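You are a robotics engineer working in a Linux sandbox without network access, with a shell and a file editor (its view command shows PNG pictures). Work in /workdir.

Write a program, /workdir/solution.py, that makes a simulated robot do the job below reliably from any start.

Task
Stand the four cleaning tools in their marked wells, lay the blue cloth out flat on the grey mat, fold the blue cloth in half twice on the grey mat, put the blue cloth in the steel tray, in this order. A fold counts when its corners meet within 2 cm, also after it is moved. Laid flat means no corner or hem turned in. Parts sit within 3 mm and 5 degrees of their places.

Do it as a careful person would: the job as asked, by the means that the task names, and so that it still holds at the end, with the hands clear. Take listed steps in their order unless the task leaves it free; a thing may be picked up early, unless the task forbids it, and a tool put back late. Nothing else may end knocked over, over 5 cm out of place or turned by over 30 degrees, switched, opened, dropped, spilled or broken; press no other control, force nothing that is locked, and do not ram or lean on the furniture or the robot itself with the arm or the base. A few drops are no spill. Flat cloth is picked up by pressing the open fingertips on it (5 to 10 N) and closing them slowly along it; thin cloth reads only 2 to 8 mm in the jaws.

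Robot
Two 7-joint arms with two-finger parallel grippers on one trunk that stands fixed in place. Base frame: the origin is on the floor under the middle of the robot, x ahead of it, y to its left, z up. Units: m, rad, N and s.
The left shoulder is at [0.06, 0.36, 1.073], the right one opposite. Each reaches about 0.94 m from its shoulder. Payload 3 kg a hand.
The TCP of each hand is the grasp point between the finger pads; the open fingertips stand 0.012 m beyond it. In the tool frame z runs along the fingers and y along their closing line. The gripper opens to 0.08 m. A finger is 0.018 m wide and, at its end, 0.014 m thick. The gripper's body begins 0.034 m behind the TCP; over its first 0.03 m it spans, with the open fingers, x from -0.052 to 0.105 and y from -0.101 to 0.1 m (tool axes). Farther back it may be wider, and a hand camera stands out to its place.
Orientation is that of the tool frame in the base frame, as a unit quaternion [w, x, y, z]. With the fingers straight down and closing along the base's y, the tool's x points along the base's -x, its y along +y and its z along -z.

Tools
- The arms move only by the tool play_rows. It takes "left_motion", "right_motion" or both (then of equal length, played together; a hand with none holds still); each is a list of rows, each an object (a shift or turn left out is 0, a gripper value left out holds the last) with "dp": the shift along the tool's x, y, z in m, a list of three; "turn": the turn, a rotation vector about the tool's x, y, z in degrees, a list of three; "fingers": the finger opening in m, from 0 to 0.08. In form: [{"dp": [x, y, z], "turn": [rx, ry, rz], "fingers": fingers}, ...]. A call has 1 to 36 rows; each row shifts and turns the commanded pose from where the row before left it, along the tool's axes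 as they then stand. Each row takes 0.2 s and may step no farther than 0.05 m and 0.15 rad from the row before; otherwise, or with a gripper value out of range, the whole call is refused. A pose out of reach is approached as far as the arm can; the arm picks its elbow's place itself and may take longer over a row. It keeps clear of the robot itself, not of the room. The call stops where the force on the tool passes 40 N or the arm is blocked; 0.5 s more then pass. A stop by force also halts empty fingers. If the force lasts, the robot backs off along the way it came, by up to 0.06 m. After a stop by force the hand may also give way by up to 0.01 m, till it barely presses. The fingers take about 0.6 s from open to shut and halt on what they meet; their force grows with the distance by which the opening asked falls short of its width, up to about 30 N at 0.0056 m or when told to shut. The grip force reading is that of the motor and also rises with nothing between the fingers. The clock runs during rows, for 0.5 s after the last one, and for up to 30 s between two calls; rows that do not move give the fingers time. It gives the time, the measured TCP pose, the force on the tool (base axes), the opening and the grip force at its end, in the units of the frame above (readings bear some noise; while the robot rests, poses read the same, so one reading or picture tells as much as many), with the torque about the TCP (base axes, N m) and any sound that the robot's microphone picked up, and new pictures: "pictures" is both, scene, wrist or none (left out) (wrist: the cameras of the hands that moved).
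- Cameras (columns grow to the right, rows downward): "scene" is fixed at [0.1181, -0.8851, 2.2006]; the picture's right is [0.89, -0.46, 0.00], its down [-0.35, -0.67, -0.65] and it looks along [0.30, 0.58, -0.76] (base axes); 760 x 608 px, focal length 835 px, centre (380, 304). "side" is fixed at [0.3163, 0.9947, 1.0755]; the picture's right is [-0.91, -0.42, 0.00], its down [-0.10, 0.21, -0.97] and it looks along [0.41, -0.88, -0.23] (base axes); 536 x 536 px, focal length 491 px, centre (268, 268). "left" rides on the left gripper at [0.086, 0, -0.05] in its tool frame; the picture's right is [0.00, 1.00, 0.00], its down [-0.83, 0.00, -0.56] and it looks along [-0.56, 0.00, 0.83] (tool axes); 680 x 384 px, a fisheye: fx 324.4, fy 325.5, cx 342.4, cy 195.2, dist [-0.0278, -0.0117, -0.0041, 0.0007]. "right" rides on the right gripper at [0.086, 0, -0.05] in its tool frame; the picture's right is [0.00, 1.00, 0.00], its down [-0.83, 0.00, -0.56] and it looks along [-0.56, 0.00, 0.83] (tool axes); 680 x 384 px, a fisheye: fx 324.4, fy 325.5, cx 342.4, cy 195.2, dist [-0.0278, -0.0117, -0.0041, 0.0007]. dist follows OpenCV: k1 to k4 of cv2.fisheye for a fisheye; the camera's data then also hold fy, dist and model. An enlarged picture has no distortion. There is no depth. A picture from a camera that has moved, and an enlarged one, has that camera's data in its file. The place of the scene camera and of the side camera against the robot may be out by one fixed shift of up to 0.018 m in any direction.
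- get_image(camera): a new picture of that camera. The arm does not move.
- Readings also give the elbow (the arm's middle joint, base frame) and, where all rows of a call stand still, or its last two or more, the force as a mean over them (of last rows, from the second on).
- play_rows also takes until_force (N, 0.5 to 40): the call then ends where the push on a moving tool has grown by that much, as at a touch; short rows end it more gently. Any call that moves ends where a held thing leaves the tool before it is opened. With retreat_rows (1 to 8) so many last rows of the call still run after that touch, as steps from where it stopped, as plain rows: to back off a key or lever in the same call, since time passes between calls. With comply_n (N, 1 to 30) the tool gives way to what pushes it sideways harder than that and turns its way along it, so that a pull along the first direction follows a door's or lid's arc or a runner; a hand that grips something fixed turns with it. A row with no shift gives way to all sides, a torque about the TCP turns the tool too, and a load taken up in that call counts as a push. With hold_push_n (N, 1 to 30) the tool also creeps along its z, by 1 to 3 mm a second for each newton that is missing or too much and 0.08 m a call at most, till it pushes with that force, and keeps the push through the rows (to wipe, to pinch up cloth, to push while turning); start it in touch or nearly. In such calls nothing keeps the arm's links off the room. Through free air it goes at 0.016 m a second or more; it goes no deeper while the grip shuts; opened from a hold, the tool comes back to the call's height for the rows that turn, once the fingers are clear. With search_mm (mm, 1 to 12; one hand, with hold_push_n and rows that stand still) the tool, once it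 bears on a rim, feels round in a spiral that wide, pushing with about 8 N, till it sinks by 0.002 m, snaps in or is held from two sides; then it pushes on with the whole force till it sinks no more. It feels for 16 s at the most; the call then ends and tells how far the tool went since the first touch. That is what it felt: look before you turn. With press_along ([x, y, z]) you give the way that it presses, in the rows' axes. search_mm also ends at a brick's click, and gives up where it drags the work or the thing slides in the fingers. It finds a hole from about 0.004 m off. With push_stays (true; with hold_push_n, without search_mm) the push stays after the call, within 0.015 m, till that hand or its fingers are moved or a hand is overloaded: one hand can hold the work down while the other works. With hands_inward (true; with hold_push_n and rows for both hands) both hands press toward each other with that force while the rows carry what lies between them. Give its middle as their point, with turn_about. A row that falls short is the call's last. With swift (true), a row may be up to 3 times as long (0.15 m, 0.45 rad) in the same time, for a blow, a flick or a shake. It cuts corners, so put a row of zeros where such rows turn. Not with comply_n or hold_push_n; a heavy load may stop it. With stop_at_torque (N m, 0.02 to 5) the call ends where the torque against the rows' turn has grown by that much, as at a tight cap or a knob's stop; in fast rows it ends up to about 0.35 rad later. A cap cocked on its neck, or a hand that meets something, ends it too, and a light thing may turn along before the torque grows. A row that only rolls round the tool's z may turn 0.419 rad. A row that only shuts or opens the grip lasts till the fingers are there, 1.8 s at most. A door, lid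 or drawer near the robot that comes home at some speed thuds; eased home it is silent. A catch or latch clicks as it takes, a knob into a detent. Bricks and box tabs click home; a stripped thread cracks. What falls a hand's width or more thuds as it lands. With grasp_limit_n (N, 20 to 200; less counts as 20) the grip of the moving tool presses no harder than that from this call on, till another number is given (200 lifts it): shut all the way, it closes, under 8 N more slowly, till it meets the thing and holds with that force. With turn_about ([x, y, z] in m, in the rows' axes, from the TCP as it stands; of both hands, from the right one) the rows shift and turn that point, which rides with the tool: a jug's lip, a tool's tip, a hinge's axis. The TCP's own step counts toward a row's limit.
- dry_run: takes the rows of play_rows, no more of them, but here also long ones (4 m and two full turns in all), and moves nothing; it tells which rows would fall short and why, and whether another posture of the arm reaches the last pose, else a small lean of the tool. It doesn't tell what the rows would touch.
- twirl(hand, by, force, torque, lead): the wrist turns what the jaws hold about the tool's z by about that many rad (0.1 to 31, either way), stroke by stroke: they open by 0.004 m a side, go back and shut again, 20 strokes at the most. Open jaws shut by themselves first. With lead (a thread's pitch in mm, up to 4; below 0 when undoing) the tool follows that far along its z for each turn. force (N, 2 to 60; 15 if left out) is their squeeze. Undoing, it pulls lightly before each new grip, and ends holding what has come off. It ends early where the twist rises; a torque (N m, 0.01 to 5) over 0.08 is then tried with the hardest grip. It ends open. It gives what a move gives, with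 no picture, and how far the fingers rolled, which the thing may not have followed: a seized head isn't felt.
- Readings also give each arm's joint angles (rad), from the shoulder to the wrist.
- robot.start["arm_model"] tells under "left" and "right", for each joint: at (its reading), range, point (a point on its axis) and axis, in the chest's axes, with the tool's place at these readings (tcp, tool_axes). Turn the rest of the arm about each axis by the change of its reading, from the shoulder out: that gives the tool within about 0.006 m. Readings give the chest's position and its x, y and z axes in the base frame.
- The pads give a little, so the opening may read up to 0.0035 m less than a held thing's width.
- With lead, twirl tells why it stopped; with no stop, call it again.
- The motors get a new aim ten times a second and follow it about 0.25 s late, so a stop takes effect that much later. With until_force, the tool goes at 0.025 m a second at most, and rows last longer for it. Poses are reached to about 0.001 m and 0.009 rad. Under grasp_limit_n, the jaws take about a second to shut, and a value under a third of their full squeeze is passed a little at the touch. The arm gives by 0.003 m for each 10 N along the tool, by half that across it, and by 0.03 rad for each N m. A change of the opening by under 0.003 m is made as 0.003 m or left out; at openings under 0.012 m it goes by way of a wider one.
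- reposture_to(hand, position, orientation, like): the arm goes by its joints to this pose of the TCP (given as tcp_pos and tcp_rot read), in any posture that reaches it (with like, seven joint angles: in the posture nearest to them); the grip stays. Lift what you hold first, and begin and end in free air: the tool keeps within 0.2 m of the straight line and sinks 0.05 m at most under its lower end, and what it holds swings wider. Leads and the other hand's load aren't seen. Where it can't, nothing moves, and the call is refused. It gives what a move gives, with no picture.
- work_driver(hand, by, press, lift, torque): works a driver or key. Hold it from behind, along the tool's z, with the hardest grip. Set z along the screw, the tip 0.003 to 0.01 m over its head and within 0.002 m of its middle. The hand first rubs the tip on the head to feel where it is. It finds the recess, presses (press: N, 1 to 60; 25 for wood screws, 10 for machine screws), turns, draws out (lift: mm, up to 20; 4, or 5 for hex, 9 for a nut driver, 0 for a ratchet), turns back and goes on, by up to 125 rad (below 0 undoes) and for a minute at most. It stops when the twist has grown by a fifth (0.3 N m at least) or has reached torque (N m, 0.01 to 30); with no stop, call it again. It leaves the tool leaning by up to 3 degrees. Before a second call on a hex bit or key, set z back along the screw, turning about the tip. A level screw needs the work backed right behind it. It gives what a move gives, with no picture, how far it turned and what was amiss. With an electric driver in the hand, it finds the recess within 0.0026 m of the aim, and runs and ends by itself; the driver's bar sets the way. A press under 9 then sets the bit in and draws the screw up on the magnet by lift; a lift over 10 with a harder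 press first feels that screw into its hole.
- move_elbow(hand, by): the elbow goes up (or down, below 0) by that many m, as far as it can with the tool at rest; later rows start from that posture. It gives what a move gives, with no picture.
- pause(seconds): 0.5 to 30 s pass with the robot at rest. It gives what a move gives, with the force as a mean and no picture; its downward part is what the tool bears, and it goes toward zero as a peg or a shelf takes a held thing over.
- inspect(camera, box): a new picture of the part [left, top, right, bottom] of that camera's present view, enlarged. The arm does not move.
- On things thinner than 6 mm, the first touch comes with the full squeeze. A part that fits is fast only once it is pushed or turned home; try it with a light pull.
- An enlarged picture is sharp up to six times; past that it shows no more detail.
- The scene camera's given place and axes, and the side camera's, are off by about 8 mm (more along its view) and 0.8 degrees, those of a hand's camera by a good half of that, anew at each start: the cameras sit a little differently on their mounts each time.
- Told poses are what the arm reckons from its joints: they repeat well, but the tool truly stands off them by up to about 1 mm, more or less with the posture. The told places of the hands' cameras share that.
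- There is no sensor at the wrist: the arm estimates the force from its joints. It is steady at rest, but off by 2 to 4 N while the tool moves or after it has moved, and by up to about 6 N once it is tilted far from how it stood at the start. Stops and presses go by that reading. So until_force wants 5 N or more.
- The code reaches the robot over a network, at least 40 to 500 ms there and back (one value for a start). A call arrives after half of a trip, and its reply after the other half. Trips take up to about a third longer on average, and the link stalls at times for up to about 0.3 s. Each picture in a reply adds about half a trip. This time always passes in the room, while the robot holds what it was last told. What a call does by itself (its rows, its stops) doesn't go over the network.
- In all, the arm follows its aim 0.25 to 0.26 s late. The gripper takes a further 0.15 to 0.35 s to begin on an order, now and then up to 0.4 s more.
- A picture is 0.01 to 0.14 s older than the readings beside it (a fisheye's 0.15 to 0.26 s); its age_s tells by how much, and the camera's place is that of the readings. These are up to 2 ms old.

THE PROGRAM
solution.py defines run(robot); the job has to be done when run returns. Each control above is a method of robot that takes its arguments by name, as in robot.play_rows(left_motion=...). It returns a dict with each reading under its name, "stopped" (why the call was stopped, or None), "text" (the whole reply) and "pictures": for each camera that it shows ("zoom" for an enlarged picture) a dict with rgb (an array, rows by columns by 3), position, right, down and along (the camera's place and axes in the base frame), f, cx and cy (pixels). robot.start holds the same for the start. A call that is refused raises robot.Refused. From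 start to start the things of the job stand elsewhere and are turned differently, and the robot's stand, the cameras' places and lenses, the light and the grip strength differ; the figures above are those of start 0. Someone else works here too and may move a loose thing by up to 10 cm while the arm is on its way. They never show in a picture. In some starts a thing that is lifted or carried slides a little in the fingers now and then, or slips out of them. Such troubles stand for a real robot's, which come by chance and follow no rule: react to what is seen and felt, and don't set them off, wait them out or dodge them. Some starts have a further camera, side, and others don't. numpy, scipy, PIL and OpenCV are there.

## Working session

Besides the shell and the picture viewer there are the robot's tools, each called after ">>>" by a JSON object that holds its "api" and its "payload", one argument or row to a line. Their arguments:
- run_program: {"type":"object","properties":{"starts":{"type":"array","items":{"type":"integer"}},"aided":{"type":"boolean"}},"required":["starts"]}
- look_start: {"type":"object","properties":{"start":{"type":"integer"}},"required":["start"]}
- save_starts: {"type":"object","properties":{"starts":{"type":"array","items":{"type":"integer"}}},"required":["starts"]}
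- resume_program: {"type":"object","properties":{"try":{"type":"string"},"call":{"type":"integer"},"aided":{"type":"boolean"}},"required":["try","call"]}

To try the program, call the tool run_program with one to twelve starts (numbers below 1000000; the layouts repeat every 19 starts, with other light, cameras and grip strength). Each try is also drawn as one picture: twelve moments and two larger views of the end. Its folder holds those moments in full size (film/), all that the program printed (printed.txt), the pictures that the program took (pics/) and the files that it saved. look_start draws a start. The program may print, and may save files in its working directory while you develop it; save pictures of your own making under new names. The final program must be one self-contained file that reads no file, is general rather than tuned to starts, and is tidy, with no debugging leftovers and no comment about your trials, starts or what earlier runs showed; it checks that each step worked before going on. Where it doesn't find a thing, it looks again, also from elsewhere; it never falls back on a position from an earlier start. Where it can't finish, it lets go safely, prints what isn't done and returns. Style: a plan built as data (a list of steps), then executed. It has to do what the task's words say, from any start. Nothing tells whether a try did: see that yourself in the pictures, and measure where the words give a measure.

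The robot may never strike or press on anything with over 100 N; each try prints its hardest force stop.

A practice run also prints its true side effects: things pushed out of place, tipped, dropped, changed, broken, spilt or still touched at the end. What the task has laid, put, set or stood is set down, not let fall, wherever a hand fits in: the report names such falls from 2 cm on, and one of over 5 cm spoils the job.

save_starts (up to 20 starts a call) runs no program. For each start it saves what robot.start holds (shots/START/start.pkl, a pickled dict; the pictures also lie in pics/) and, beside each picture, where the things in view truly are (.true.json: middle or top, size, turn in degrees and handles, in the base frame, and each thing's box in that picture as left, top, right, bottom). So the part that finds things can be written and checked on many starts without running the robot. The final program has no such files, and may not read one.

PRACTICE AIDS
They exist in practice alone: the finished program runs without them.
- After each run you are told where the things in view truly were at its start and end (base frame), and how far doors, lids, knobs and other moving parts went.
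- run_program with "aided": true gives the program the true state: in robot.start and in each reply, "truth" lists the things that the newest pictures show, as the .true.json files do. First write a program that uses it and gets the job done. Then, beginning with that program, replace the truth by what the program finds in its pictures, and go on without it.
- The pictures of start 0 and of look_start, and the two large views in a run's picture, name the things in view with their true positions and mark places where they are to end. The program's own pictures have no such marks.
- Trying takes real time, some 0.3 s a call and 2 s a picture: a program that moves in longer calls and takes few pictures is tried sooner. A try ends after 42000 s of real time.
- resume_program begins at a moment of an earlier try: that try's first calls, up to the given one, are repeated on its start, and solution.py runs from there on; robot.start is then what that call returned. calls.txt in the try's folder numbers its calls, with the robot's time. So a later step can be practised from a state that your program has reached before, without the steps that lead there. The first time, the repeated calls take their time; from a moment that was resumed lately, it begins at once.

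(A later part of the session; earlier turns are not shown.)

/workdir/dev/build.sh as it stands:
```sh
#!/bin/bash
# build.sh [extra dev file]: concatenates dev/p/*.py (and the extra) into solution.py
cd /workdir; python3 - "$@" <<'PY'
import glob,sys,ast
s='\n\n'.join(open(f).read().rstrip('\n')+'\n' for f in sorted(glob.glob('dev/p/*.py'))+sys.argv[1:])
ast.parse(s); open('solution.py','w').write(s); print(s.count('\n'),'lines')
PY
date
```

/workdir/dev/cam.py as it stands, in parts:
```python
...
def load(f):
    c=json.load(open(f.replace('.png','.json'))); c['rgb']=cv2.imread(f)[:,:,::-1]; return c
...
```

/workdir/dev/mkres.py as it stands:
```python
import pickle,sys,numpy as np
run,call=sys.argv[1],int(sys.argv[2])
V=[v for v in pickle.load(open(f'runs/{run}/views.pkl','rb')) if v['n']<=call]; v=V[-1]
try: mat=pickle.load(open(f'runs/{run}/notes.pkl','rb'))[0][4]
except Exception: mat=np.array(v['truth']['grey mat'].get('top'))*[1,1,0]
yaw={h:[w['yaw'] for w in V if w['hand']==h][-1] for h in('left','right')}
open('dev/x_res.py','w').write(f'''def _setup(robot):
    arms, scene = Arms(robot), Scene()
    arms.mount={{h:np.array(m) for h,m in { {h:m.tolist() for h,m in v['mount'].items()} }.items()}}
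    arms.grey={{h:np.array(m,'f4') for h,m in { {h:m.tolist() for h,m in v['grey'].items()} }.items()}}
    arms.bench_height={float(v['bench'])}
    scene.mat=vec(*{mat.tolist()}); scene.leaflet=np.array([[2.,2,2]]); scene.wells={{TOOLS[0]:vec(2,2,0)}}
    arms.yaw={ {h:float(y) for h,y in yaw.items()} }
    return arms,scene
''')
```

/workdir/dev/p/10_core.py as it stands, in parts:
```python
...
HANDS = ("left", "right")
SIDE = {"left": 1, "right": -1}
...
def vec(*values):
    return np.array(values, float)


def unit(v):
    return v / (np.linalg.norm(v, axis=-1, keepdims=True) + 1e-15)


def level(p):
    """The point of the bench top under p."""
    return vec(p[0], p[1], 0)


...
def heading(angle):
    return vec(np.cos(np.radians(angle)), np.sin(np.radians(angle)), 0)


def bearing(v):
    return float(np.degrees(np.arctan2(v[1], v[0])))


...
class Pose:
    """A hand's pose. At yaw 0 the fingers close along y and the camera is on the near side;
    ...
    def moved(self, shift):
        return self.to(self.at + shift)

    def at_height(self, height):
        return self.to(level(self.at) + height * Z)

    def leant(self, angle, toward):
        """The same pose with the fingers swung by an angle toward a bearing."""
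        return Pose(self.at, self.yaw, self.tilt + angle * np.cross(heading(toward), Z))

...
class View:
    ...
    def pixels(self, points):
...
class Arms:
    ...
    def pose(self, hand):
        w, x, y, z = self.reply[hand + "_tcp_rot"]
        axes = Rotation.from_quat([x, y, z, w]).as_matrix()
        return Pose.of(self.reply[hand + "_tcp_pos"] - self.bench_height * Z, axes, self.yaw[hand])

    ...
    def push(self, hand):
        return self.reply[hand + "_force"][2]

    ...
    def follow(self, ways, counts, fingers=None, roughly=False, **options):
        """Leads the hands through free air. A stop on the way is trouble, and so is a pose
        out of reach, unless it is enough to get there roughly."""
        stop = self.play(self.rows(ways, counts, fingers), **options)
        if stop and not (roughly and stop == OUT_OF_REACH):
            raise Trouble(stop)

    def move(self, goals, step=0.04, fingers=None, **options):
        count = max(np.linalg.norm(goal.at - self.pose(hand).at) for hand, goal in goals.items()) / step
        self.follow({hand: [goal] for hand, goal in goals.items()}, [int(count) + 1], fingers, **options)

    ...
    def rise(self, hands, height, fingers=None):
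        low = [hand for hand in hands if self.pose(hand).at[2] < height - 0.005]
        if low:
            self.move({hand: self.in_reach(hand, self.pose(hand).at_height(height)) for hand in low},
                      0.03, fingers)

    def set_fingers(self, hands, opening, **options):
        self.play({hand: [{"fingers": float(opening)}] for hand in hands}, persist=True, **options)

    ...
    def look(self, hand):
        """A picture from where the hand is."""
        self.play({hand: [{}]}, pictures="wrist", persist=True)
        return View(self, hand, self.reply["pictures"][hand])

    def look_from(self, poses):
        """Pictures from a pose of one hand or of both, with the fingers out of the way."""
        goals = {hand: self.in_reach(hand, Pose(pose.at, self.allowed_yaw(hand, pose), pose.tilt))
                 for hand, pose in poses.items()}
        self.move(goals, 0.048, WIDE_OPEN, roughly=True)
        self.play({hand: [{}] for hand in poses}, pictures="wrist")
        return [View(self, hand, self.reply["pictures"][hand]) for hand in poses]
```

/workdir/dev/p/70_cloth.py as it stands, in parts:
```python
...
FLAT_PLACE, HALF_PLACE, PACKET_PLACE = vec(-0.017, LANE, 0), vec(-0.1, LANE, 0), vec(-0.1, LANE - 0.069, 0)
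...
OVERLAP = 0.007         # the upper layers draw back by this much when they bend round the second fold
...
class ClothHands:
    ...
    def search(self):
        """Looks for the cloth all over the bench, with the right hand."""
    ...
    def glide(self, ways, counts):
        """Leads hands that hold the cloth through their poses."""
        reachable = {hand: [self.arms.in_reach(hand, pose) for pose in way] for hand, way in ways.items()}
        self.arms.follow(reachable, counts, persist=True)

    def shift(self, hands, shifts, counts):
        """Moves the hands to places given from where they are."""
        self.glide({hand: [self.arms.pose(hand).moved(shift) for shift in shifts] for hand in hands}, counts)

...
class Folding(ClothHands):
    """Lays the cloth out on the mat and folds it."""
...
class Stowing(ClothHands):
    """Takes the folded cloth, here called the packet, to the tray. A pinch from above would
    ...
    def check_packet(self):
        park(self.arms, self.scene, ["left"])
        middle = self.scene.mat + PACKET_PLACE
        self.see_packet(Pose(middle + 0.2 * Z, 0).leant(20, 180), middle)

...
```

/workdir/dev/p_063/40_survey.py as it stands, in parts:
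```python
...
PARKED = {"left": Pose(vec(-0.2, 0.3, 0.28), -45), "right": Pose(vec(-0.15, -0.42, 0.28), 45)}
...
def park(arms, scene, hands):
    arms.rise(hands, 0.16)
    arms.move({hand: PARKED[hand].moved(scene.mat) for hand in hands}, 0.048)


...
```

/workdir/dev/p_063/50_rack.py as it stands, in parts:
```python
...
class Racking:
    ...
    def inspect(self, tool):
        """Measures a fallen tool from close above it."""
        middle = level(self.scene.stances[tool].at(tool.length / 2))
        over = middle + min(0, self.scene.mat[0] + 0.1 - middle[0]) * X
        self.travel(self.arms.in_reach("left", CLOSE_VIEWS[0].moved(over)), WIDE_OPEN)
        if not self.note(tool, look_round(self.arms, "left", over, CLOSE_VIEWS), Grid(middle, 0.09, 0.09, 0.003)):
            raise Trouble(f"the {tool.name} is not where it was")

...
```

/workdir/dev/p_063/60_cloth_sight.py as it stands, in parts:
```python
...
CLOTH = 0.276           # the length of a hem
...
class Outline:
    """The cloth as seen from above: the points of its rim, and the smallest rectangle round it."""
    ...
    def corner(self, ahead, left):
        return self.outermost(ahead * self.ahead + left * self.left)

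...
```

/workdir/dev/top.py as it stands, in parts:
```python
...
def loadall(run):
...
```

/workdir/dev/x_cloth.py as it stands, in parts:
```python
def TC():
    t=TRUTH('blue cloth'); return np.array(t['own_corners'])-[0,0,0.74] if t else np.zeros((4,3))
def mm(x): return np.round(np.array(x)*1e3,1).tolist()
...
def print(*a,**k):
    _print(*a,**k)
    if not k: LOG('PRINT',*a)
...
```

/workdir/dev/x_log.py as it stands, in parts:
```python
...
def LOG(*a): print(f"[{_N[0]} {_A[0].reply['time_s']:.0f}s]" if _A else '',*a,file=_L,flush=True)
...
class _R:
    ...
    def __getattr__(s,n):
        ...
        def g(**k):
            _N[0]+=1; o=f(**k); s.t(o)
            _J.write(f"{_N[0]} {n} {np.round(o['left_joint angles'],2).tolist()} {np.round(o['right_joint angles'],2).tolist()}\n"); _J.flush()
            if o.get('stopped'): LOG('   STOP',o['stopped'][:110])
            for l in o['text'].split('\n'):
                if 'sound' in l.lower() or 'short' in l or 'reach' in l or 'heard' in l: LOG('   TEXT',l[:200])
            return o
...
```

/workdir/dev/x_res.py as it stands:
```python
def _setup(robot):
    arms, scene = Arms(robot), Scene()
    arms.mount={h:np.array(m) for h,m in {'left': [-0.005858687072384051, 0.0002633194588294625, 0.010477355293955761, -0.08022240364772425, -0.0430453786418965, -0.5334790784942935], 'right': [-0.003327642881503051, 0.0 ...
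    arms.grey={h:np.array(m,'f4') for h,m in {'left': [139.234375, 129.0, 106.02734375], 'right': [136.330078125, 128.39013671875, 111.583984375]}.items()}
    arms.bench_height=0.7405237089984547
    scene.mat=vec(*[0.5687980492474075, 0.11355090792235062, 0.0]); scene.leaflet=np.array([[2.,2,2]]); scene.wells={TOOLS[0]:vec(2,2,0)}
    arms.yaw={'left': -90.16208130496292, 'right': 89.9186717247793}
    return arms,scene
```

```bash
cd /workdir/dev; cat off.py | head -40; python3 - <<'E'
from top import *
ims=[]
for run in ('065_start163','065_start182'):
    V=loadall(run); ks=sorted(V)
    S=pickle.load(open(f'/workdir/runs/{run}/notes.pkl','rb'))
    p=[s[1] for s in S if s[0]=='packet'][0]
    ks=[k for k in ks if p-12<=k<=p]
    print(run,ks)
    for k in ks[-3:]:
        ims.append(cv2.imread(V[k][0].file))
while len(ims)%3: ims.append(ims[0]*0)
cv2.imwrite('o.jpg',np.hstack([np.vstack(ims[i:i+3]) for i in range(0,len(ims),3)]))
E
```

```text
import glob,pickle,sys,numpy as np,cv2
np.set_printoptions(precision=4,suppress=True,linewidth=170)
for _f in sorted(glob.glob('/workdir/dev/p/*.py')): exec(compile(open(_f).read(),_f,'exec'))
class FR:
    def __init__(s,start): s.start=start
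def mkview(a,hand,pic,axes):
    v=View.__new__(View); v.arms,v.hand,v.picture,v.tool_axes=a,hand,pic,axes; v.rgb=np.asarray(pic['rgb'],np.float32); return v
def load029(s):
    out,truth=pickle.load(open(f'/workdir/runs/029_start{s}/views.pkl','rb'))
    a=Arms(FR({})); return a,[mkview(a,h,p,ax) for t,h,p,ax,tx,j in out],{t['name']:t for t in truth},out
def show(ims,cols=3,path='/workdir/dev/o.jpg'):
    ims=[np.clip(i,0,255).astype(np.uint8) for i in ims]; ims=[i if i.ndim==3 else np.dstack([i]*3) for i in ims]
    h=max(i.shape[0] for i in ims); w=max(i.shape[1] for i in ims); R=(len(ims)+cols-1)//cols
    o=np.zeros((R*(h+2),cols*(w+2),3),np.uint8)
    for k,i in enumerate(ims): o[k//cols*(h+2):k//cols*(h+2)+i.shape[0],k%cols*(w+2):k%cols*(w+2)+i.shape[1]]=i
    cv2.imwrite(path,o[...,::-1],[1,88])
S029=[1,4,5,6,9,12,15,18]
def cal029(s):
    a,V,T,out=load029(s); m=find_mat(V[:1])
    m=calibrate(a,'left',[v for v in V[1:] if v.hand=='left'],m,0.03); calibrate(a,'right',[v for v in V[1:] if v.hand=='right'],m,0.0007)
    return a,V,T,m
def loadrun(run):
    """views of a logged run, by call number"""
    import json,os
    out={}; files=[]
    for f in sorted(glob.glob(f'/workdir/runs/{run}/pics/*.json')):
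        if f.endswith('.true.json'): continue
        j=json.load(open(f)); files.append([f[:-5]+'.png',np.r_[j['position'],j['along'],j['f']/1000]])
    for d in pickle.load(open(f'/workdir/runs/{run}/views.pkl','rb')):
        key=np.r_[d['pic']['position'],d['pic']['along'],d['pic']['f']/1000]
        c=[f for f in files if abs(f[1]-key).max()<1e-5]
        if not c or not os.path.exists(c[0][0]): continue
        files=[f for f in files if f is not c[0]]
        a=Arms(FR({})); a.mount=d['mount']; a.grey=d['grey']; a.bench_height=d['bench']
        v=mkview(a,d['hand'],{**d['pic'],'rgb':cv2.imread(c[0][0])[...,::-1]},d['axes']); v.pose=Pose.of(d['at'],d['axes'],d['yaw']); v.truth=d['truth']; v.opening=d['opening']; v.n=d['n']; v.file=c[0][0]; out[d['n']]=v
    return out
065_start163 [176, 184, 186]
065_start182 [173, 181]
```

View /workdir/dev/o.jpg

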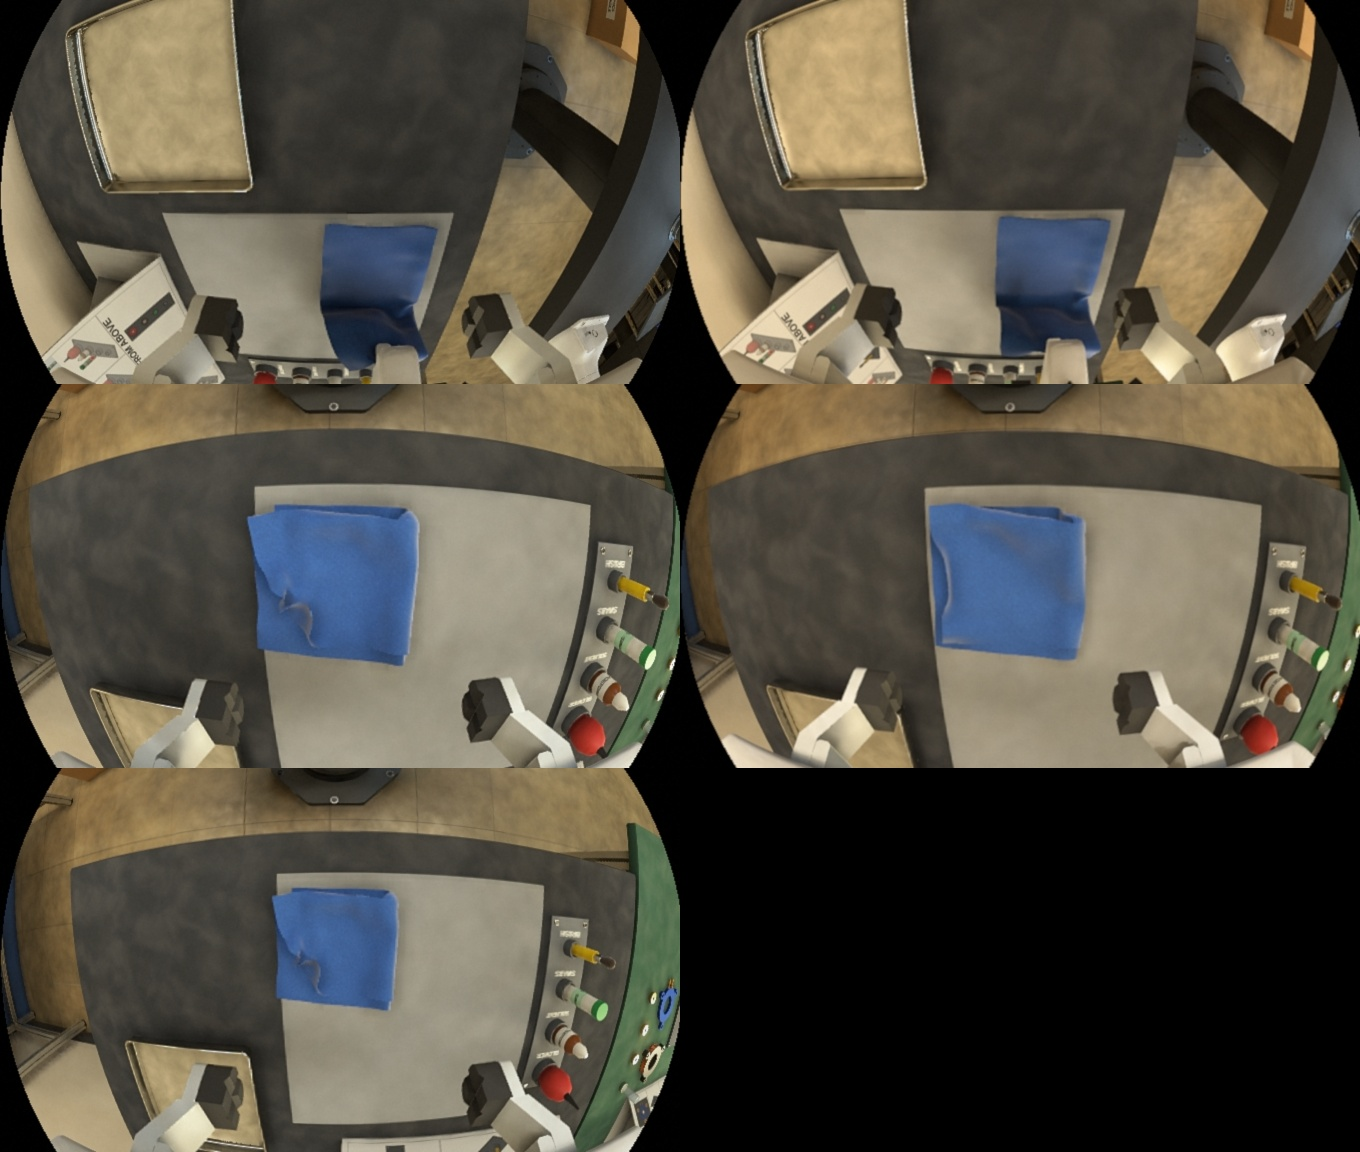

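```bash
cd /workdir; python3 dev/mkres.py 065_start163 174; cd dev; python3 - <<'E'
from top import *
S=pickle.load(open('/workdir/runs/065_start163/notes.pkl','rb'))
h=[s for s in S if s[0]=='half'][-1]; o=Outline(h[3].astype(float),True,[])
print(h[1],h[2],[o.corner(a,b).round(4).tolist() for a in(1,-1) for b in (1,-1)],h[4])
import glob,re
for f in sorted(glob.glob('/workdir/runs/0[4-6]*_start*/log.txt')):
    t=open(f).read()
    if 'in half again' not in t: continue
    t=t.split('in half again')[1]
    m=re.search(r'pinched \[\((.*?), np.float64\((.*?)\).*?sides (\[.*?\]).*? z (\[.*?\]).*?NOTE \(packet\) \| true (.*?)\n',t,re.S)
    if m:
        C=np.array(eval(m.group(5))); print(f.split('/')[-2],m.group(1),m.group(2),'C2C3@90',eval(m.group(3))[2],'z',eval(m.group(4))[2:],'laid C3-C2',C[3]-C[2])
E
```

```text
170 [[ 0.638 -0.053  0.006]
 [ 0.638 -0.051  0.007]
 [ 0.642  0.224  0.007]
 [ 0.64   0.222  0.006]] [[0.6438, 0.223, 0.0], [0.6368, -0.05, 0.0], [0.5063, 0.2257, 0.0], [0.5056, -0.0407, 0.0]] [0.6679 0.1147 0.    ]
053_start125 0.0039 0.0164 C2C3@90 8.1 z [102.0, 106.0] laid C3-C2 [-2.  6.  4.]
053_start49 0.0051 0.0167 C2C3@90 12.9 z [99.0, 90.0] laid C3-C2 [-4. 15. 10.]
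053_start57 0.0022 0.015 C2C3@90 121.0 z [87.0, 7.0] laid C3-C2 [ 52. 159.  -6.]
053_start58 0.0041 0.0156 C2C3@90 7.3 z [102.0, 103.0] laid C3-C2 [-6.  7.  6.]
053_start59 0.0037 0.0154 C2C3@90 6.4 z [104.0, 106.0] laid C3-C2 [-5.  9.  7.]
053_start60 0.0039 0.0159 C2C3@90 7.3 z [103.0, 104.0] laid C3-C2 [-7. 10.  5.]
053_start61 0.0036 0.0155 C2C3@90 7.7 z [102.0, 105.0] laid C3-C2 [-6.  8.  4.]
053_start62 0.0062 0.0153 C2C3@90 6.8 z [108.0, 107.0] laid C3-C2 [-4.  9.  5.]
053_start63 0.0039 0.0159 C2C3@90 7.6 z [104.0, 107.0] laid C3-C2 [-4.  5.  5.]
053_start64 0.0036 0.0151 C2C3@90 6.2 z [103.0, 104.0] laid C3-C2 [-5.  7.  5.]
053_start65 0.0062 0.0155 C2C3@90 7.1 z [105.0, 106.0] laid C3-C2 [-4.  6.  4.]
053_start68 0.0034 0.0162 C2C3@90 15.5 z [94.0, 81.0] laid C3-C2 [-1. 31. 18.]
064_start57 0.008 0.0149 C2C3@90 76.3 z [80.0, 104.0] laid C3-C2 [-14.  15.   6.]
065_start100 0.0034 0.0154 C2C3@90 5.2 z [106.0, 107.0] laid C3-C2 [-2.  7.  5.]
065_start119 0.0036 0.0163 C2C3@90 7.7 z [106.0, 109.0] laid C3-C2 [-3.  4.  4.]
065_start163 0.0047 0.0159 C2C3@90 41.1 z [109.0, 80.0] laid C3-C2 [-49.  55.  29.]
065_start182 0.0039 0.0152 C2C3@90 11.7 z [101.0, 96.0] laid C3-C2 [-6.  8.  4.]
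065_start66 0.0056 0.0159 C2C3@90 8.7 z [98.0, 103.0] laid C3-C2 [-3. 10.  4.]
065_start67 0.006 0.0143 C2C3@90 9.1 z [108.0, 109.0] laid C3-C2 [-6.  8.  4.]
065_start69 0.0035 0.0153 C2C3@90 6.6 z [104.0, 106.0] laid C3-C2 [-3.  8.  7.]
065_start70 0.0055 0.0167 C2C3@90 7.1 z [103.0, 104.0] laid C3-C2 [-3.  6.  8.]
065_start71 0.0051 0.0158 C2C3@90 8.3 z [105.0, 106.0] laid C3-C2 [-7.  9.  5.]
065_start72 0.0054 0.0167 C2C3@90 7.3 z [101.0, 97.0] laid C3-C2 [-5.  9.  5.]
065_start74 0.007 0.0158 C2C3@90 7.6 z [101.0, 98.0] laid C3-C2 [-5.  8.  5.]
```

```bash
cd /workdir; cat > /tmp/x_w.py <<'E'
def _zoom(arms,hand,pt,tag,half=55):
    v=arms.look(hand); u,w=v.pixels(pt); o=arms.robot.inspect(camera=hand,box=[int(max(u-half*1.5,0)),int(max(w-half,0)),int(min(u+half*1.5,679)),int(min(w+half,383))])
    cv2.imwrite(f'z_{_N[0]:03}_{tag}.jpg',np.asarray(o['pictures']['zoom']['rgb'])[...,::-1]); LOG(tag,mm(TC()))
def _run(robot):
    arms,scene=_setup(robot); s=Folding(arms,scene); st=Stowing(arms,scene)
    far={'left':vec(0.6438,0.223,0),'right':vec(0.6368,-0.05,0)}; left=unit(far['left']-far['right']); ahead=np.cross(left,Z)
    yaw, taken = bearing(ahead), 0.036; radius = CLOTH / 2 - taken
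    def arc(foot, angles):
        return [Pose(foot + radius * np.cos(np.radians(angle)) * left + (0.022 + 0.85 * radius * np.sin(np.radians(angle))) * Z, yaw) for angle in angles]
    arms.move({'right':Pose(vec(0.74,-0.12,0.2),100)}); arms.look_from({'right':Pose(vec(0.76,0.0,0.12),120).leant(22,120)})
    P=lambda: arms.pose('left').at+0.03*X
    _zoom(arms,'right',P(),'pinched')
    foot=level(arms.pose("left").at) - radius * left
    for a in (15,30):
        s.glide({'left':arc(foot,[a])},[2]); _zoom(arms,'right',P(),f'a{a}')
    arms.move({'right':Pose(vec(0.76,-0.08,0.14),125).leant(25,125)})
    for a in (50,70):
        s.glide({'left':arc(foot,[a])},[2]); _zoom(arms,'right',P(),f'a{a}')
    arms.move({'right':Pose(vec(0.76,-0.16,0.18),120).leant(25,120)})
    s.glide({'left':arc(foot,[90])},[2]); _zoom(arms,'right',P(),f'a90')
    arms.move({'right':Pose(vec(0.70,-0.3,0.2),100).leant(30,100)})
    corner=far['right']
    end = Pose(corner - 0.062 * ahead + (taken - OVERLAP) * left + 0.032 * Z, yaw)
    s.glide({"left": arc(level(end.at) + radius * left, (110, 130, 150)) + [end]}, [2, 1, 1, 4]); _zoom(arms,'right',P(),f'end')
    arms.set_fingers(["left"], 0.04); _zoom(arms,'right',P(),f'open')
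    s.shift(["left"], [0.004 * Z, 0.002 * Z - 0.051 * left, 0.058 * Z - 0.051 * left], [1, 6, 3])
    st.check_packet(); _zoom(arms,'right',vec(0.61,-0.02,0.01),'laid')
E
dev/build.sh dev/x_log.py dev/x_cloth.py dev/x_res.py /tmp/x_w.py
```

```text
1820 lines
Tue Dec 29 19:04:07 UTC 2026
```

>>> {"api": "resume_program", "payload": {
  "try": "065_start163",
  "call": 174,
  "aided": true
}}

```text
start 163: the program ran to its end; ended at 348 s after 5 calls; force stops 0; side effects: ck cloth is still touched; picture: runs/068_start163/film.png
truly, at the start (base frame, m): dust blower middle [0.499, 0.408, 0.797], turned 115.0 degrees; dropper bottle middle [0.567, 0.418, 0.785], turned 75.0 degrees; swab tube middle [0.844, 0.401, 0.789], turned -60.0 degrees; lens brush middle [0.719, 0.486, 0.791], turned -106.0 degrees; blue cloth middle [0.551, -0.213, 0.746], its own corners [[0.476, -0.318, 0.741], [0.627, -0.367, 0.741], [0.552, -0.127, 0.746], [0.489, -0.054, 0.743]], 51% lying open; grey mat top [0.668, 0.115, 0.742], turned -90.0 degrees; steel tray top [0.813, -0.21, 0.744], turned -90.0 degrees
truly, at the end (base frame, m): dust blower middle [0.776, 0.345, 0.803], turned 119.0 degrees; dropper bottle middle [0.702, 0.346, 0.791], turned -120.0 degrees; swab tube middle [0.634, 0.345, 0.795], turned -60.0 degrees; lens brush middle [0.572, 0.345, 0.798], turned -16.0 degrees; blue cloth middle [0.578, 0.089, 0.745], its own corners [[0.639, -0.047, 0.746], [0.639, -0.045, 0.747], [0.612, 0.218, 0.752], [0.602, 0.215, 0.749]], 46% lying open; grey mat top [0.668, 0.115, 0.742], turned -90.0 degrees; steel tray top [0.813, -0.21, 0.744], turned -90.0 degrees; steel tray middle [0.813, -0.21, 0.752], turned -90.0 degrees; leaflet middle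 [0.985, 0.222, 0.873], turned -93.0 degrees
EXC KeyError('left_joint angles')
END gap 266.4
```

```bash
cd /workdir; python3 - <<'E'
p='dev/x_log.py'; s=open(p).read()
s=s.replace("""            _J.write(f"{_N[0]}""","""            if 'left_joint angles' in o: _J.write(f"{_N[0]}""")
open(p,'w').write(s)
E
grep -n "_J" dev/x_log.py | cut -c1-150; dev/build.sh dev/x_log.py dev/x_cloth.py dev/x_res.py /tmp/x_w.py
```

```text
3:_L=open('log.txt','w'); _J=open('joints.txt','w'); _A=[]; _V=[]; _N=[0]
27:            if 'left_joint angles' in o: _J.write(f"{_N[0]} {n} {np.round(o['left_joint angles'],2).tolist()} {np.round(o['right_joint angles'],2).
1820 lines
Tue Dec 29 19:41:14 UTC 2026
```

>>> {"api": "resume_program", "payload": {
  "try": "065_start163",
  "call": 174,
  "aided": true
}}

```text
start 163: the program ran to its end; ended at 384 s after 38 calls; force stops 0; side effects: none; picture: runs/069_start163/film.png
truly, at the start (base frame, m): dust blower middle [0.499, 0.408, 0.797], turned 115.0 degrees; dropper bottle middle [0.567, 0.418, 0.785], turned 75.0 degrees; swab tube middle [0.844, 0.401, 0.789], turned -60.0 degrees; lens brush middle [0.719, 0.486, 0.791], turned -106.0 degrees; blue cloth middle [0.551, -0.213, 0.746], its own corners [[0.476, -0.318, 0.741], [0.627, -0.367, 0.741], [0.552, -0.127, 0.746], [0.489, -0.054, 0.743]], 51% lying open; grey mat top [0.668, 0.115, 0.742], turned -90.0 degrees; steel tray top [0.813, -0.21, 0.744], turned -90.0 degrees
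truly, at the end (base frame, m): dust blower middle [0.776, 0.345, 0.803], turned 119.0 degrees; dropper bottle middle [0.702, 0.346, 0.791], turned -120.0 degrees; swab tube middle [0.634, 0.345, 0.795], turned -60.0 degrees; lens brush middle [0.572, 0.345, 0.798], turned -16.0 degrees; blue cloth middle [0.577, 0.009, 0.746], its own corners [[0.639, -0.047, 0.743], [0.639, -0.045, 0.744], [0.64, -0.072, 0.743], [0.591, -0.017, 0.773]], 28% lying open; grey mat top [0.668, 0.115, 0.742], turned -90.0 degrees; steel tray top [0.813, -0.21, 0.744], turned -90.0 degrees; thumb nut middle [0.668, 0.648, 0.746], turned 90.0 degrees; steel tray middle [0.813, -0.21, 0.752], turned -90.0 degrees; thumb nut middle [0.738, 0.648, 0.746], turned 90.0 degrees
END gap 79.5
```

```bash
cd /workdir; cut -c1-200 runs/069_start163/log.txt; python3 - <<'E'
import cv2,glob,numpy as np
F=sorted(glob.glob('/workdir/runs/069_start163/z_*.jpg')); ims=[]
for f in F:
    i=cv2.resize(cv2.imread(f),(500,333)); cv2.putText(i,f.split('/')[-1],(5,15),0,0.5,(0,255,255)); ims.append(i)
while len(ims)%3: ims.append(ims[0]*0)
cv2.imwrite('/workdir/dev/o.jpg',np.vstack([np.hstack(ims[i:i+3]) for i in range(0,len(ims),3)]))
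E
```

```text
[5 346s] pinched [[639.0, -47.0, 6.0], [639.0, -45.0, 7.0], [612.0, 218.0, 13.0], [601.0, 215.0, 9.0]]
[8 348s] a15 [[639.0, -47.0, 6.0], [639.0, -45.0, 7.0], [614.0, 213.0, 41.0], [595.0, 209.0, 14.0]]
[11 351s] a30 [[639.0, -47.0, 6.0], [639.0, -45.0, 7.0], [609.0, 204.0, 57.0], [594.0, 199.0, 38.0]]
[15 354s] a50 [[639.0, -47.0, 6.0], [639.0, -45.0, 7.0], [610.0, 181.0, 85.0], [590.0, 177.0, 62.0]]
[18 356s] a70 [[639.0, -47.0, 6.0], [639.0, -45.0, 7.0], [612.0, 149.0, 104.0], [585.0, 147.0, 79.0]]
[22 360s] a90 [[639.0, -47.0, 6.0], [639.0, -45.0, 7.0], [609.0, 117.0, 112.0], [583.0, 112.0, 83.0]]
[26 366s] end [[639.0, -47.0, 6.0], [638.0, -45.0, 7.0], [626.0, -3.0, 50.0], [589.0, 8.0, 10.0]]
[29 368s] open [[639.0, -47.0, 3.0], [639.0, -45.0, 4.0], [643.0, -42.0, 34.0], [585.0, 2.0, 10.0]]
[34 380s] find_cloth (V34) O(mid [0.5813 0.0015] turn -0.6 size [149.5, 155.2] area 0.274 whole False) | true corners to rim [4.9, 4.9, 1.1, 52.9] sides [2.2, 27.0, 79.5, 64.1] diag [25.0, 62.7] z [3.
[36 382s] find_cloth (V34, V36) O(mid [0.5801 0.0015] turn -0.6 size [147.2, 153.6] area 0.272 whole True) | true corners to rim [4.1, 4.1, 0.7, 52.9] sides [2.2, 27.0, 79.5, 64.1] diag [25.0, 62.7] z
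[36 382s] NOTE (packet) | true [[639.0, -47.0, 3.0], [639.0, -45.0, 4.0], [640.0, -72.0, 3.0], [591.0, -17.0, 33.0]]
[38 384s] laid [[639.0, -47.0, 3.0], [639.0, -45.0, 4.0], [640.0, -72.0, 3.0], [591.0, -17.0, 33.0]]
[38 384s] PRINT END gap 79.5
```

View /workdir/dev/o.jpg

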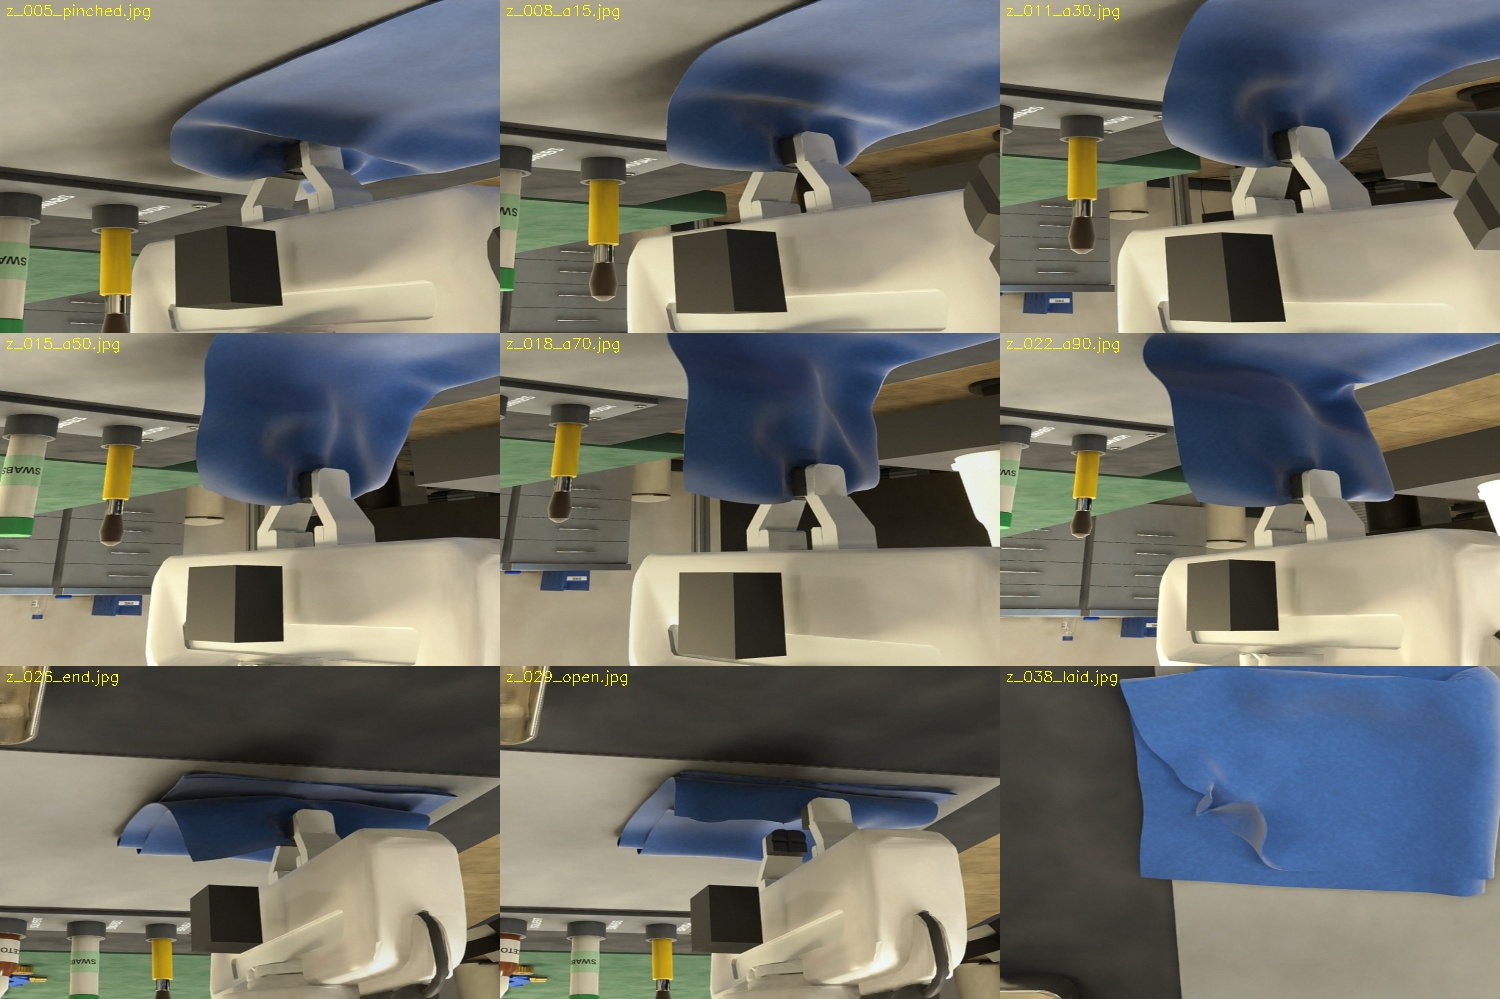

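```bash
cd /workdir/dev; python3 - <<'E'
from off import *
import glob,re
for f in sorted(glob.glob('/workdir/runs/0[4-6]*_start*/log.txt')):
    t=open(f).read(); d=f[:-8]
    if 'in half again' not in t: continue
    t=t.split('in half again')[1]
    m=re.search(r'pinched \[\((.*?), np.float64\((.*?)\).*?find_cloth \(V(\d+)\)',t,re.S)
    if not m: continue
    try: V=pickle.load(open(d+'/views.pkl','rb')); S=pickle.load(open(d+'/notes.pkl','rb'))
    except Exception: continue
    v=[v for v in V if v['n']==int(m.group(3))][0]; C=np.array(v['truth']['blue cloth']['own_corners'])-[0,0,.74]
    h=[s for s in S if s[0]=='half' and s[1]<v['n']][-1]; H=h[2]; o=Outline(h[3].astype(float),True,[])
    far={k:o.corner(1,SIDE[k]) for k in HANDS}; left=unit(far['left']-far['right']); ah=np.cross(left,Z); B=np.array([ah,left,Z]).T
    P=[s for s in S if s[0]=='packet']; p=P[0][2] if P else C*0
    r=lambda x:' '.join(f'{y*1e3:4.0f}' for y in x)
    print(f'{d.split("/")[-1]:13}',m.group(1),'| half C2,C3 from far corner',r(((H[2]-far['left'])@B)[:2]),r(((H[3]-far['left'])@B)[:2]),'| @90',r((C[2]-far['left'])@B),'|',r((C[3]-far['left'])@B),'| laid',r(p[3]-p[2]),'| width',r([o.size[0]]))
E
```

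```text
040_start38   0.0046 | half C2,C3 from far corner   -3    2   -8    3 | @90   -5 -128  102 |  -15 -123  102 | laid   -7    6    3 | width  147
040_start39   0.0035 | half C2,C3 from far corner   -2    1   -6    0 | @90  -15 -109  106 |  -21 -111  108 | laid   -6    9    5 | width  147
040_start40   0.004 | half C2,C3 from far corner   -1    2   -6    0 | @90  -11 -113  102 |  -17 -115  103 | laid   -6    8    5 | width  147
040_start41   0.0033 | half C2,C3 from far corner   -1    1   -4    1 | @90  -12 -108  107 |  -19 -109  108 | laid   -3    7    5 | width  146
040_start42   0.0041 | half C2,C3 from far corner   -1    1   -5    0 | @90  -12 -114  107 |  -18 -116  108 | laid   -6    9    5 | width  146
040_start43   0.004 | half C2,C3 from far corner   -1    2   -6    2 | @90  -11 -112  107 |  -19 -114  109 | laid   -2    6    4 | width  147
040_start44   0.0035 | half C2,C3 from far corner   -2    1   -6    0 | @90  -10 -115  105 |  -17 -116  106 | laid   -5    8    4 | width  148
040_start45   0.0042 | half C2,C3 from far corner   -1    2   -7    1 | @90   -8 -118  103 |  -16 -117  104 | laid   -7    8    4 | width  147
040_start47   0.0055 | half C2,C3 from far corner   -1    1   -6   -0 | @90   -6 -120  105 |  -14 -121  105 | laid   -4    7    6 | width  146
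040_start48   0.004 | half C2,C3 from far corner   -0    2   -5    1 | @90  -13 -110  106 |  -20 -113  107 | laid   -7    8    4 | width  146
040_start49   0.0045 | half C2,C3 from far corner   -3    1  -23  -14 | @90  -11 -119  102 |  -25 -123   91 | laid  -10   21   15 | width  148
044_start46   0.0034 | half C2,C3 from far corner   -1    2   -5    1 | @90  -10 -114  108 |  -17 -115  109 | laid   -3    8    5 | width  146
044_start49   0.008 | half C2,C3 from far corner   -1    3   -7   -0 | @90  -33 -104  107 |  -56 -120   67 | laid  -38   45   35 | width  148
044_start50   0.0049 | half C2,C3 from far corner   -0    1   -5    1 | @90   -5 -122  105 |  -14 -121  107 | laid   -6    8    6 | width  146
044_start51   0.0055 | half C2,C3 from far corner    0    0   -4   -2 | @90   -5 -120  103 |  -11 -121  101 | laid   -6    9    3 | width  146
044_start52   0.0036 | half C2,C3 from far corner    0    0   -6    0 | @90  -12 -111  107 |  -18 -113  109 | laid   -5    8    3 | width  147
044_start53   0.0036 | half C2,C3 from far corner    0    0   -6    1 | @90  -10 -114  106 |  -18 -114  108 | laid   -5    6    4 | width  147
044_start54   0.0036 | half C2,C3 from far corner    0    1   -5    0 | @90   -6 -119  104 |  -15 -120  106 | laid   -5    8    5 | width  146
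044_start55   0.0055 | half C2,C3 from far corner   -3    0   -7    0 | @90   -7 -121  105 |  -15 -121  106 | laid   -4    8    5 | width  147
044_start56   0.0054 | half C2,C3 from far corner   -1    0   -6   -1 | @90   -5 -122  105 |  -14 -122  106 | laid   -6    9    5 | width  146
044_start68   0.0034 | half C2,C3 from far corner   -1    2   -6   -3 | @90   -7 -124   95 |  -15 -123   86 | laid   -2   16   13 | width  147
053_start125  0.0039 | half C2,C3 from far corner   -1    3   -3    3 | @90   -7 -116  102 |  -14 -115  106 | laid   -2    6    4 | width  145
053_start49   0.0051 | half C2,C3 from far corner   -1    3   -6   -0 | @90   -4 -117   99 |  -13 -116   90 | laid   -4   15   10 | width  147
053_start57   0.0022 | half C2,C3 from far corner    1    0   -5  -15 | @90  -16 -105   87 |  -13  -14    7 | laid   52  159   -6 | width  149
053_start58   0.0041 | half C2,C3 from far corner   -1    2   -5   -0 | @90   -9 -116  102 |  -16 -118  103 | laid   -6    7    6 | width  146
053_start59   0.0037 | half C2,C3 from far corner   -1   -0   -6   -0 | @90  -14 -111  104 |  -20 -112  106 | laid   -5    9    7 | width  147
053_start60   0.0039 | half C2,C3 from far corner    1    1   -4   -1 | @90   -6 -116  103 |  -13 -118  104 | laid   -7   10    5 | width  146
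053_start61   0.0036 | half C2,C3 from far corner   -0    2   -5    2 | @90   -6 -114  102 |  -13 -115  105 | laid   -6    8    4 | width  146
053_start62   0.0062 | half C2,C3 from far corner    1    0   -4    0 | @90   -7 -115  108 |  -13 -118  107 | laid   -4    9    5 | width  144
053_start63   0.0039 | half C2,C3 from far corner   -0    1   -5    3 | @90  -11 -111  104 |  -18 -111  107 | laid   -4    5    5 | width  147
053_start64   0.0036 | half C2,C3 from far corner    0    1   -5    1 | @90  -10 -114  103 |  -16 -116  104 | laid   -5    7    5 | width  146
053_start65   0.0062 | half C2,C3 from far corner   -1    2   -6    2 | @90   -5 -120  105 |  -12 -120  106 | laid   -4    6    4 | width  147
053_start68   0.0034 | half C2,C3 from far corner   -3    2   -6  -10 | @90  -13 -114   94 |  -19 -120   81 | laid   -1   31   18 | width  146
064_start57   0.008 | half C2,C3 from far corner   -1   -0   -5   -3 | @90  -59 -184   80 |  -29 -119  104 | laid  -14   15    6 | width  147
065_start100  0.0034 | half C2,C3 from far corner   -2    3   -5    3 | @90  -14 -109  106 |  -19 -111  107 | laid   -2    7    5 | width  147
065_start119  0.0036 | half C2,C3 from far corner   -1    1   -5    2 | @90  -13 -110  106 |  -20 -111  109 | laid   -3    4    4 | width  146
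065_start163  0.0047 | half C2,C3 from far corner   -2    1   -4   -1 | @90  -30 -108  109 |  -59 -111   80 | laid  -49   55   29 | width  147
065_start182  0.0039 | half C2,C3 from far corner    0    2   -4    1 | @90   -2 -125  101 |  -10 -118   96 | laid   -6    8    4 | width  146
065_start66   0.0056 | half C2,C3 from far corner   -1    2   -6    1 | @90   -8 -122   98 |  -15 -121  103 | laid   -3   10    4 | width  147
065_start67   0.006 | half C2,C3 from far corner   -0    0   -6    1 | @90   -6 -120  108 |  -15 -120  109 | laid   -6    8    4 | width  146
065_start69   0.0035 | half C2,C3 from far corner   -2    2   -6    0 | @90  -13 -111  104 |  -19 -113  106 | laid   -3    8    7 | width  147
065_start70   0.0055 | half C2,C3 from far corner   -2    1   -6    2 | @90   -6 -122  103 |  -13 -122  104 | laid   -3    6    8 | width  147
065_start71   0.0051 | half C2,C3 from far corner   -2    2   -7    1 | @90   -9 -115  105 |  -17 -117  106 | laid   -7    9    5 | width  148
065_start72   0.0054 | half C2,C3 from far corner   -3    1   -7   -1 | @90   -6 -122  101 |  -13 -121   97 | laid   -5    9    5 | width  148
065_start74   0.007 | half C2,C3 from far corner   -2    2   -6   -0 | @90   -7 -116  101 |  -14 -116   98 | laid   -5    8    5 | width  146
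```

```bash
cd /workdir; cat > /tmp/x_base.py <<'E'
def _zoom(arms,hand,pt,tag,half=55):
    v=arms.look(hand); u,w=v.pixels(pt); o=arms.robot.inspect(camera=hand,box=[int(max(u-half*1.5,0)),int(max(w-half,0)),int(min(u+half*1.5,679)),int(min(w+half,383))])
    cv2.imwrite(f'z_{_N[0]:03}_{tag}.jpg',np.asarray(o['pictures']['zoom']['rgb'])[...,::-1]); LOG(tag,mm(TC()))
def _finish(arms,s,far):
    left=unit(far['left']-far['right']); ahead=np.cross(left,Z)
    yaw, taken = bearing(ahead), 0.036; radius = CLOTH / 2 - taken
    def arc(foot, angles):
        return [Pose(foot + radius * np.cos(np.radians(angle)) * left + (0.022 + 0.85 * radius * np.sin(np.radians(angle))) * Z, yaw) for angle in angles]
    s.glide({"left": arc(level(arms.pose("left").at) - radius * left, (15, 30, 50, 70, 90))}, [2] * 5)
    arms.look('right'); LOG('a90',mm(TC()))
    s.glide({"right": [PARKED["right"].moved(s.scene.mat)]}, [1])
    end = Pose(far['right'] - 0.062 * ahead + (taken - OVERLAP) * left + 0.032 * Z, yaw)
    s.glide({"left": arc(level(end.at) + radius * left, (110, 130, 150)) + [end]}, [2, 1, 1, 4])
    arms.set_fingers(["left"], 0.04)
    s.shift(["left"], [0.004 * Z, 0.002 * Z - 0.051 * left, 0.058 * Z - 0.051 * left], [1, 6, 3])
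E
cat > /tmp/x_w.py <<'E'
def _run(robot):
    arms,scene=_setup(robot); s=Folding(arms,scene); st=Stowing(arms,scene)
    far={'left':vec(0.6438,0.223,0),'right':vec(0.6368,-0.05,0)}
    _finish(arms,s,far); park(arms,scene,['left'])
    def show(tag):
        arms.rise(['right'],0.13); arms.look_from({'right':Pose(scene.mat+PACKET_PLACE+0.2*Z,0).leant(20,180)}); _zoom(arms,'right',vec(0.60,-0.01,0.01),tag,65)
    show('laid')
    corner=vec(0.642,-0.052,0); inward=heading(135)
    for k,(h0,h1,op) in enumerate(((0.026,0.024,0),(0.023,0.021,0),(0.021,0.019,0))):
        p=Pose(corner,135)
        arms.move({'right':p.moved(0.115*inward).at_height(0.13)},fingers=op)
        arms.follow({'right':[p.moved(0.115*inward).at_height(h0),p.moved(0.01*inward).at_height(h1)]},[4,10]); LOG('push',arms.push('right'))
        show(f'comb{k}')
E
cat > dev/zz.py <<'E'
import cv2,glob,numpy as np,sys
F=sorted(glob.glob(f'/workdir/runs/{sys.argv[1]}/z_*.jpg')); ims=[]
for f in F:
    i=cv2.resize(cv2.imread(f),(450,300)); cv2.putText(i,f.split('/')[-1],(5,15),0,0.5,(0,255,255)); ims.append(i)
while len(ims)%3: ims.append(ims[0]*0)
cv2.imwrite('/workdir/dev/o.jpg',np.vstack([np.hstack(ims[i:i+3]) for i in range(0,len(ims),3)]))
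E
dev/build.sh dev/x_log.py dev/x_cloth.py dev/x_res.py /tmp/x_base.py /tmp/x_w.py
```

```text
1823 lines
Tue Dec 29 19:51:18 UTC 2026
```

>>> {"api": "resume_program", "payload": {
  "try": "065_start163",
  "call": 174,
  "aided": true
}}

```text
start 163: the program ran to its end; ended at 409 s after 33 calls; force stops 0; side effects: none; picture: runs/070_start163/film.png
truly, at the start (base frame, m): dust blower middle [0.499, 0.408, 0.797], turned 115.0 degrees; dropper bottle middle [0.567, 0.418, 0.785], turned 75.0 degrees; swab tube middle [0.844, 0.401, 0.789], turned -60.0 degrees; lens brush middle [0.719, 0.486, 0.791], turned -106.0 degrees; blue cloth middle [0.551, -0.213, 0.746], its own corners [[0.476, -0.318, 0.741], [0.627, -0.367, 0.741], [0.552, -0.127, 0.746], [0.489, -0.054, 0.743]], 51% lying open; grey mat top [0.668, 0.115, 0.742], turned -90.0 degrees; steel tray top [0.813, -0.21, 0.744], turned -90.0 degrees
truly, at the end (base frame, m): dust blower middle [0.776, 0.345, 0.803], turned 119.0 degrees; dropper bottle middle [0.702, 0.346, 0.791], turned -120.0 degrees; swab tube middle [0.634, 0.345, 0.795], turned -60.0 degrees; lens brush middle [0.572, 0.345, 0.798], turned -16.0 degrees; blue cloth middle [0.578, 0.008, 0.746], its own corners [[0.639, -0.048, 0.743], [0.638, -0.046, 0.744], [0.64, -0.073, 0.742], [0.636, -0.064, 0.745]], 28% lying open; grey mat top [0.668, 0.115, 0.742], turned -90.0 degrees; steel tray top [0.813, -0.21, 0.744], turned -90.0 degrees; steel tray middle [0.813, -0.21, 0.752], turned -90.0 degrees; thumb nut middle [0.668, 0.648, 0.746], turned 90.0 degrees; thumb nut middle [0.738, 0.648, 0.746], turned 90.0 degrees
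END gap 27.1
```

```bash
cd /workdir; cut -c1-200 runs/070_start163/log.txt; python3 dev/zz.py 070_start163
```

```text
[2 344s] a90 [[639.0, -47.0, 6.0], [639.0, -45.0, 7.0], [611.0, 116.0, 110.0], [582.0, 112.0, 80.0]]
[12 361s] laid [[639.0, -48.0, 3.0], [638.0, -46.0, 4.0], [639.0, -73.0, 3.0], [594.0, -21.0, 36.0]]
[14 369s] push -1.0
[19 377s] comb0 [[639.0, -47.0, 3.0], [638.0, -46.0, 4.0], [639.0, -73.0, 3.0], [630.0, -62.0, 11.0]]
[21 385s] push -0.6
[26 393s] comb1 [[639.0, -47.0, 3.0], [638.0, -46.0, 4.0], [639.0, -73.0, 3.0], [631.0, -63.0, 6.0]]
[28 401s] push 0.1
[33 409s] comb2 [[639.0, -48.0, 3.0], [638.0, -46.0, 4.0], [640.0, -73.0, 2.0], [636.0, -64.0, 5.0]]
[33 409s] PRINT END gap 27.1
```

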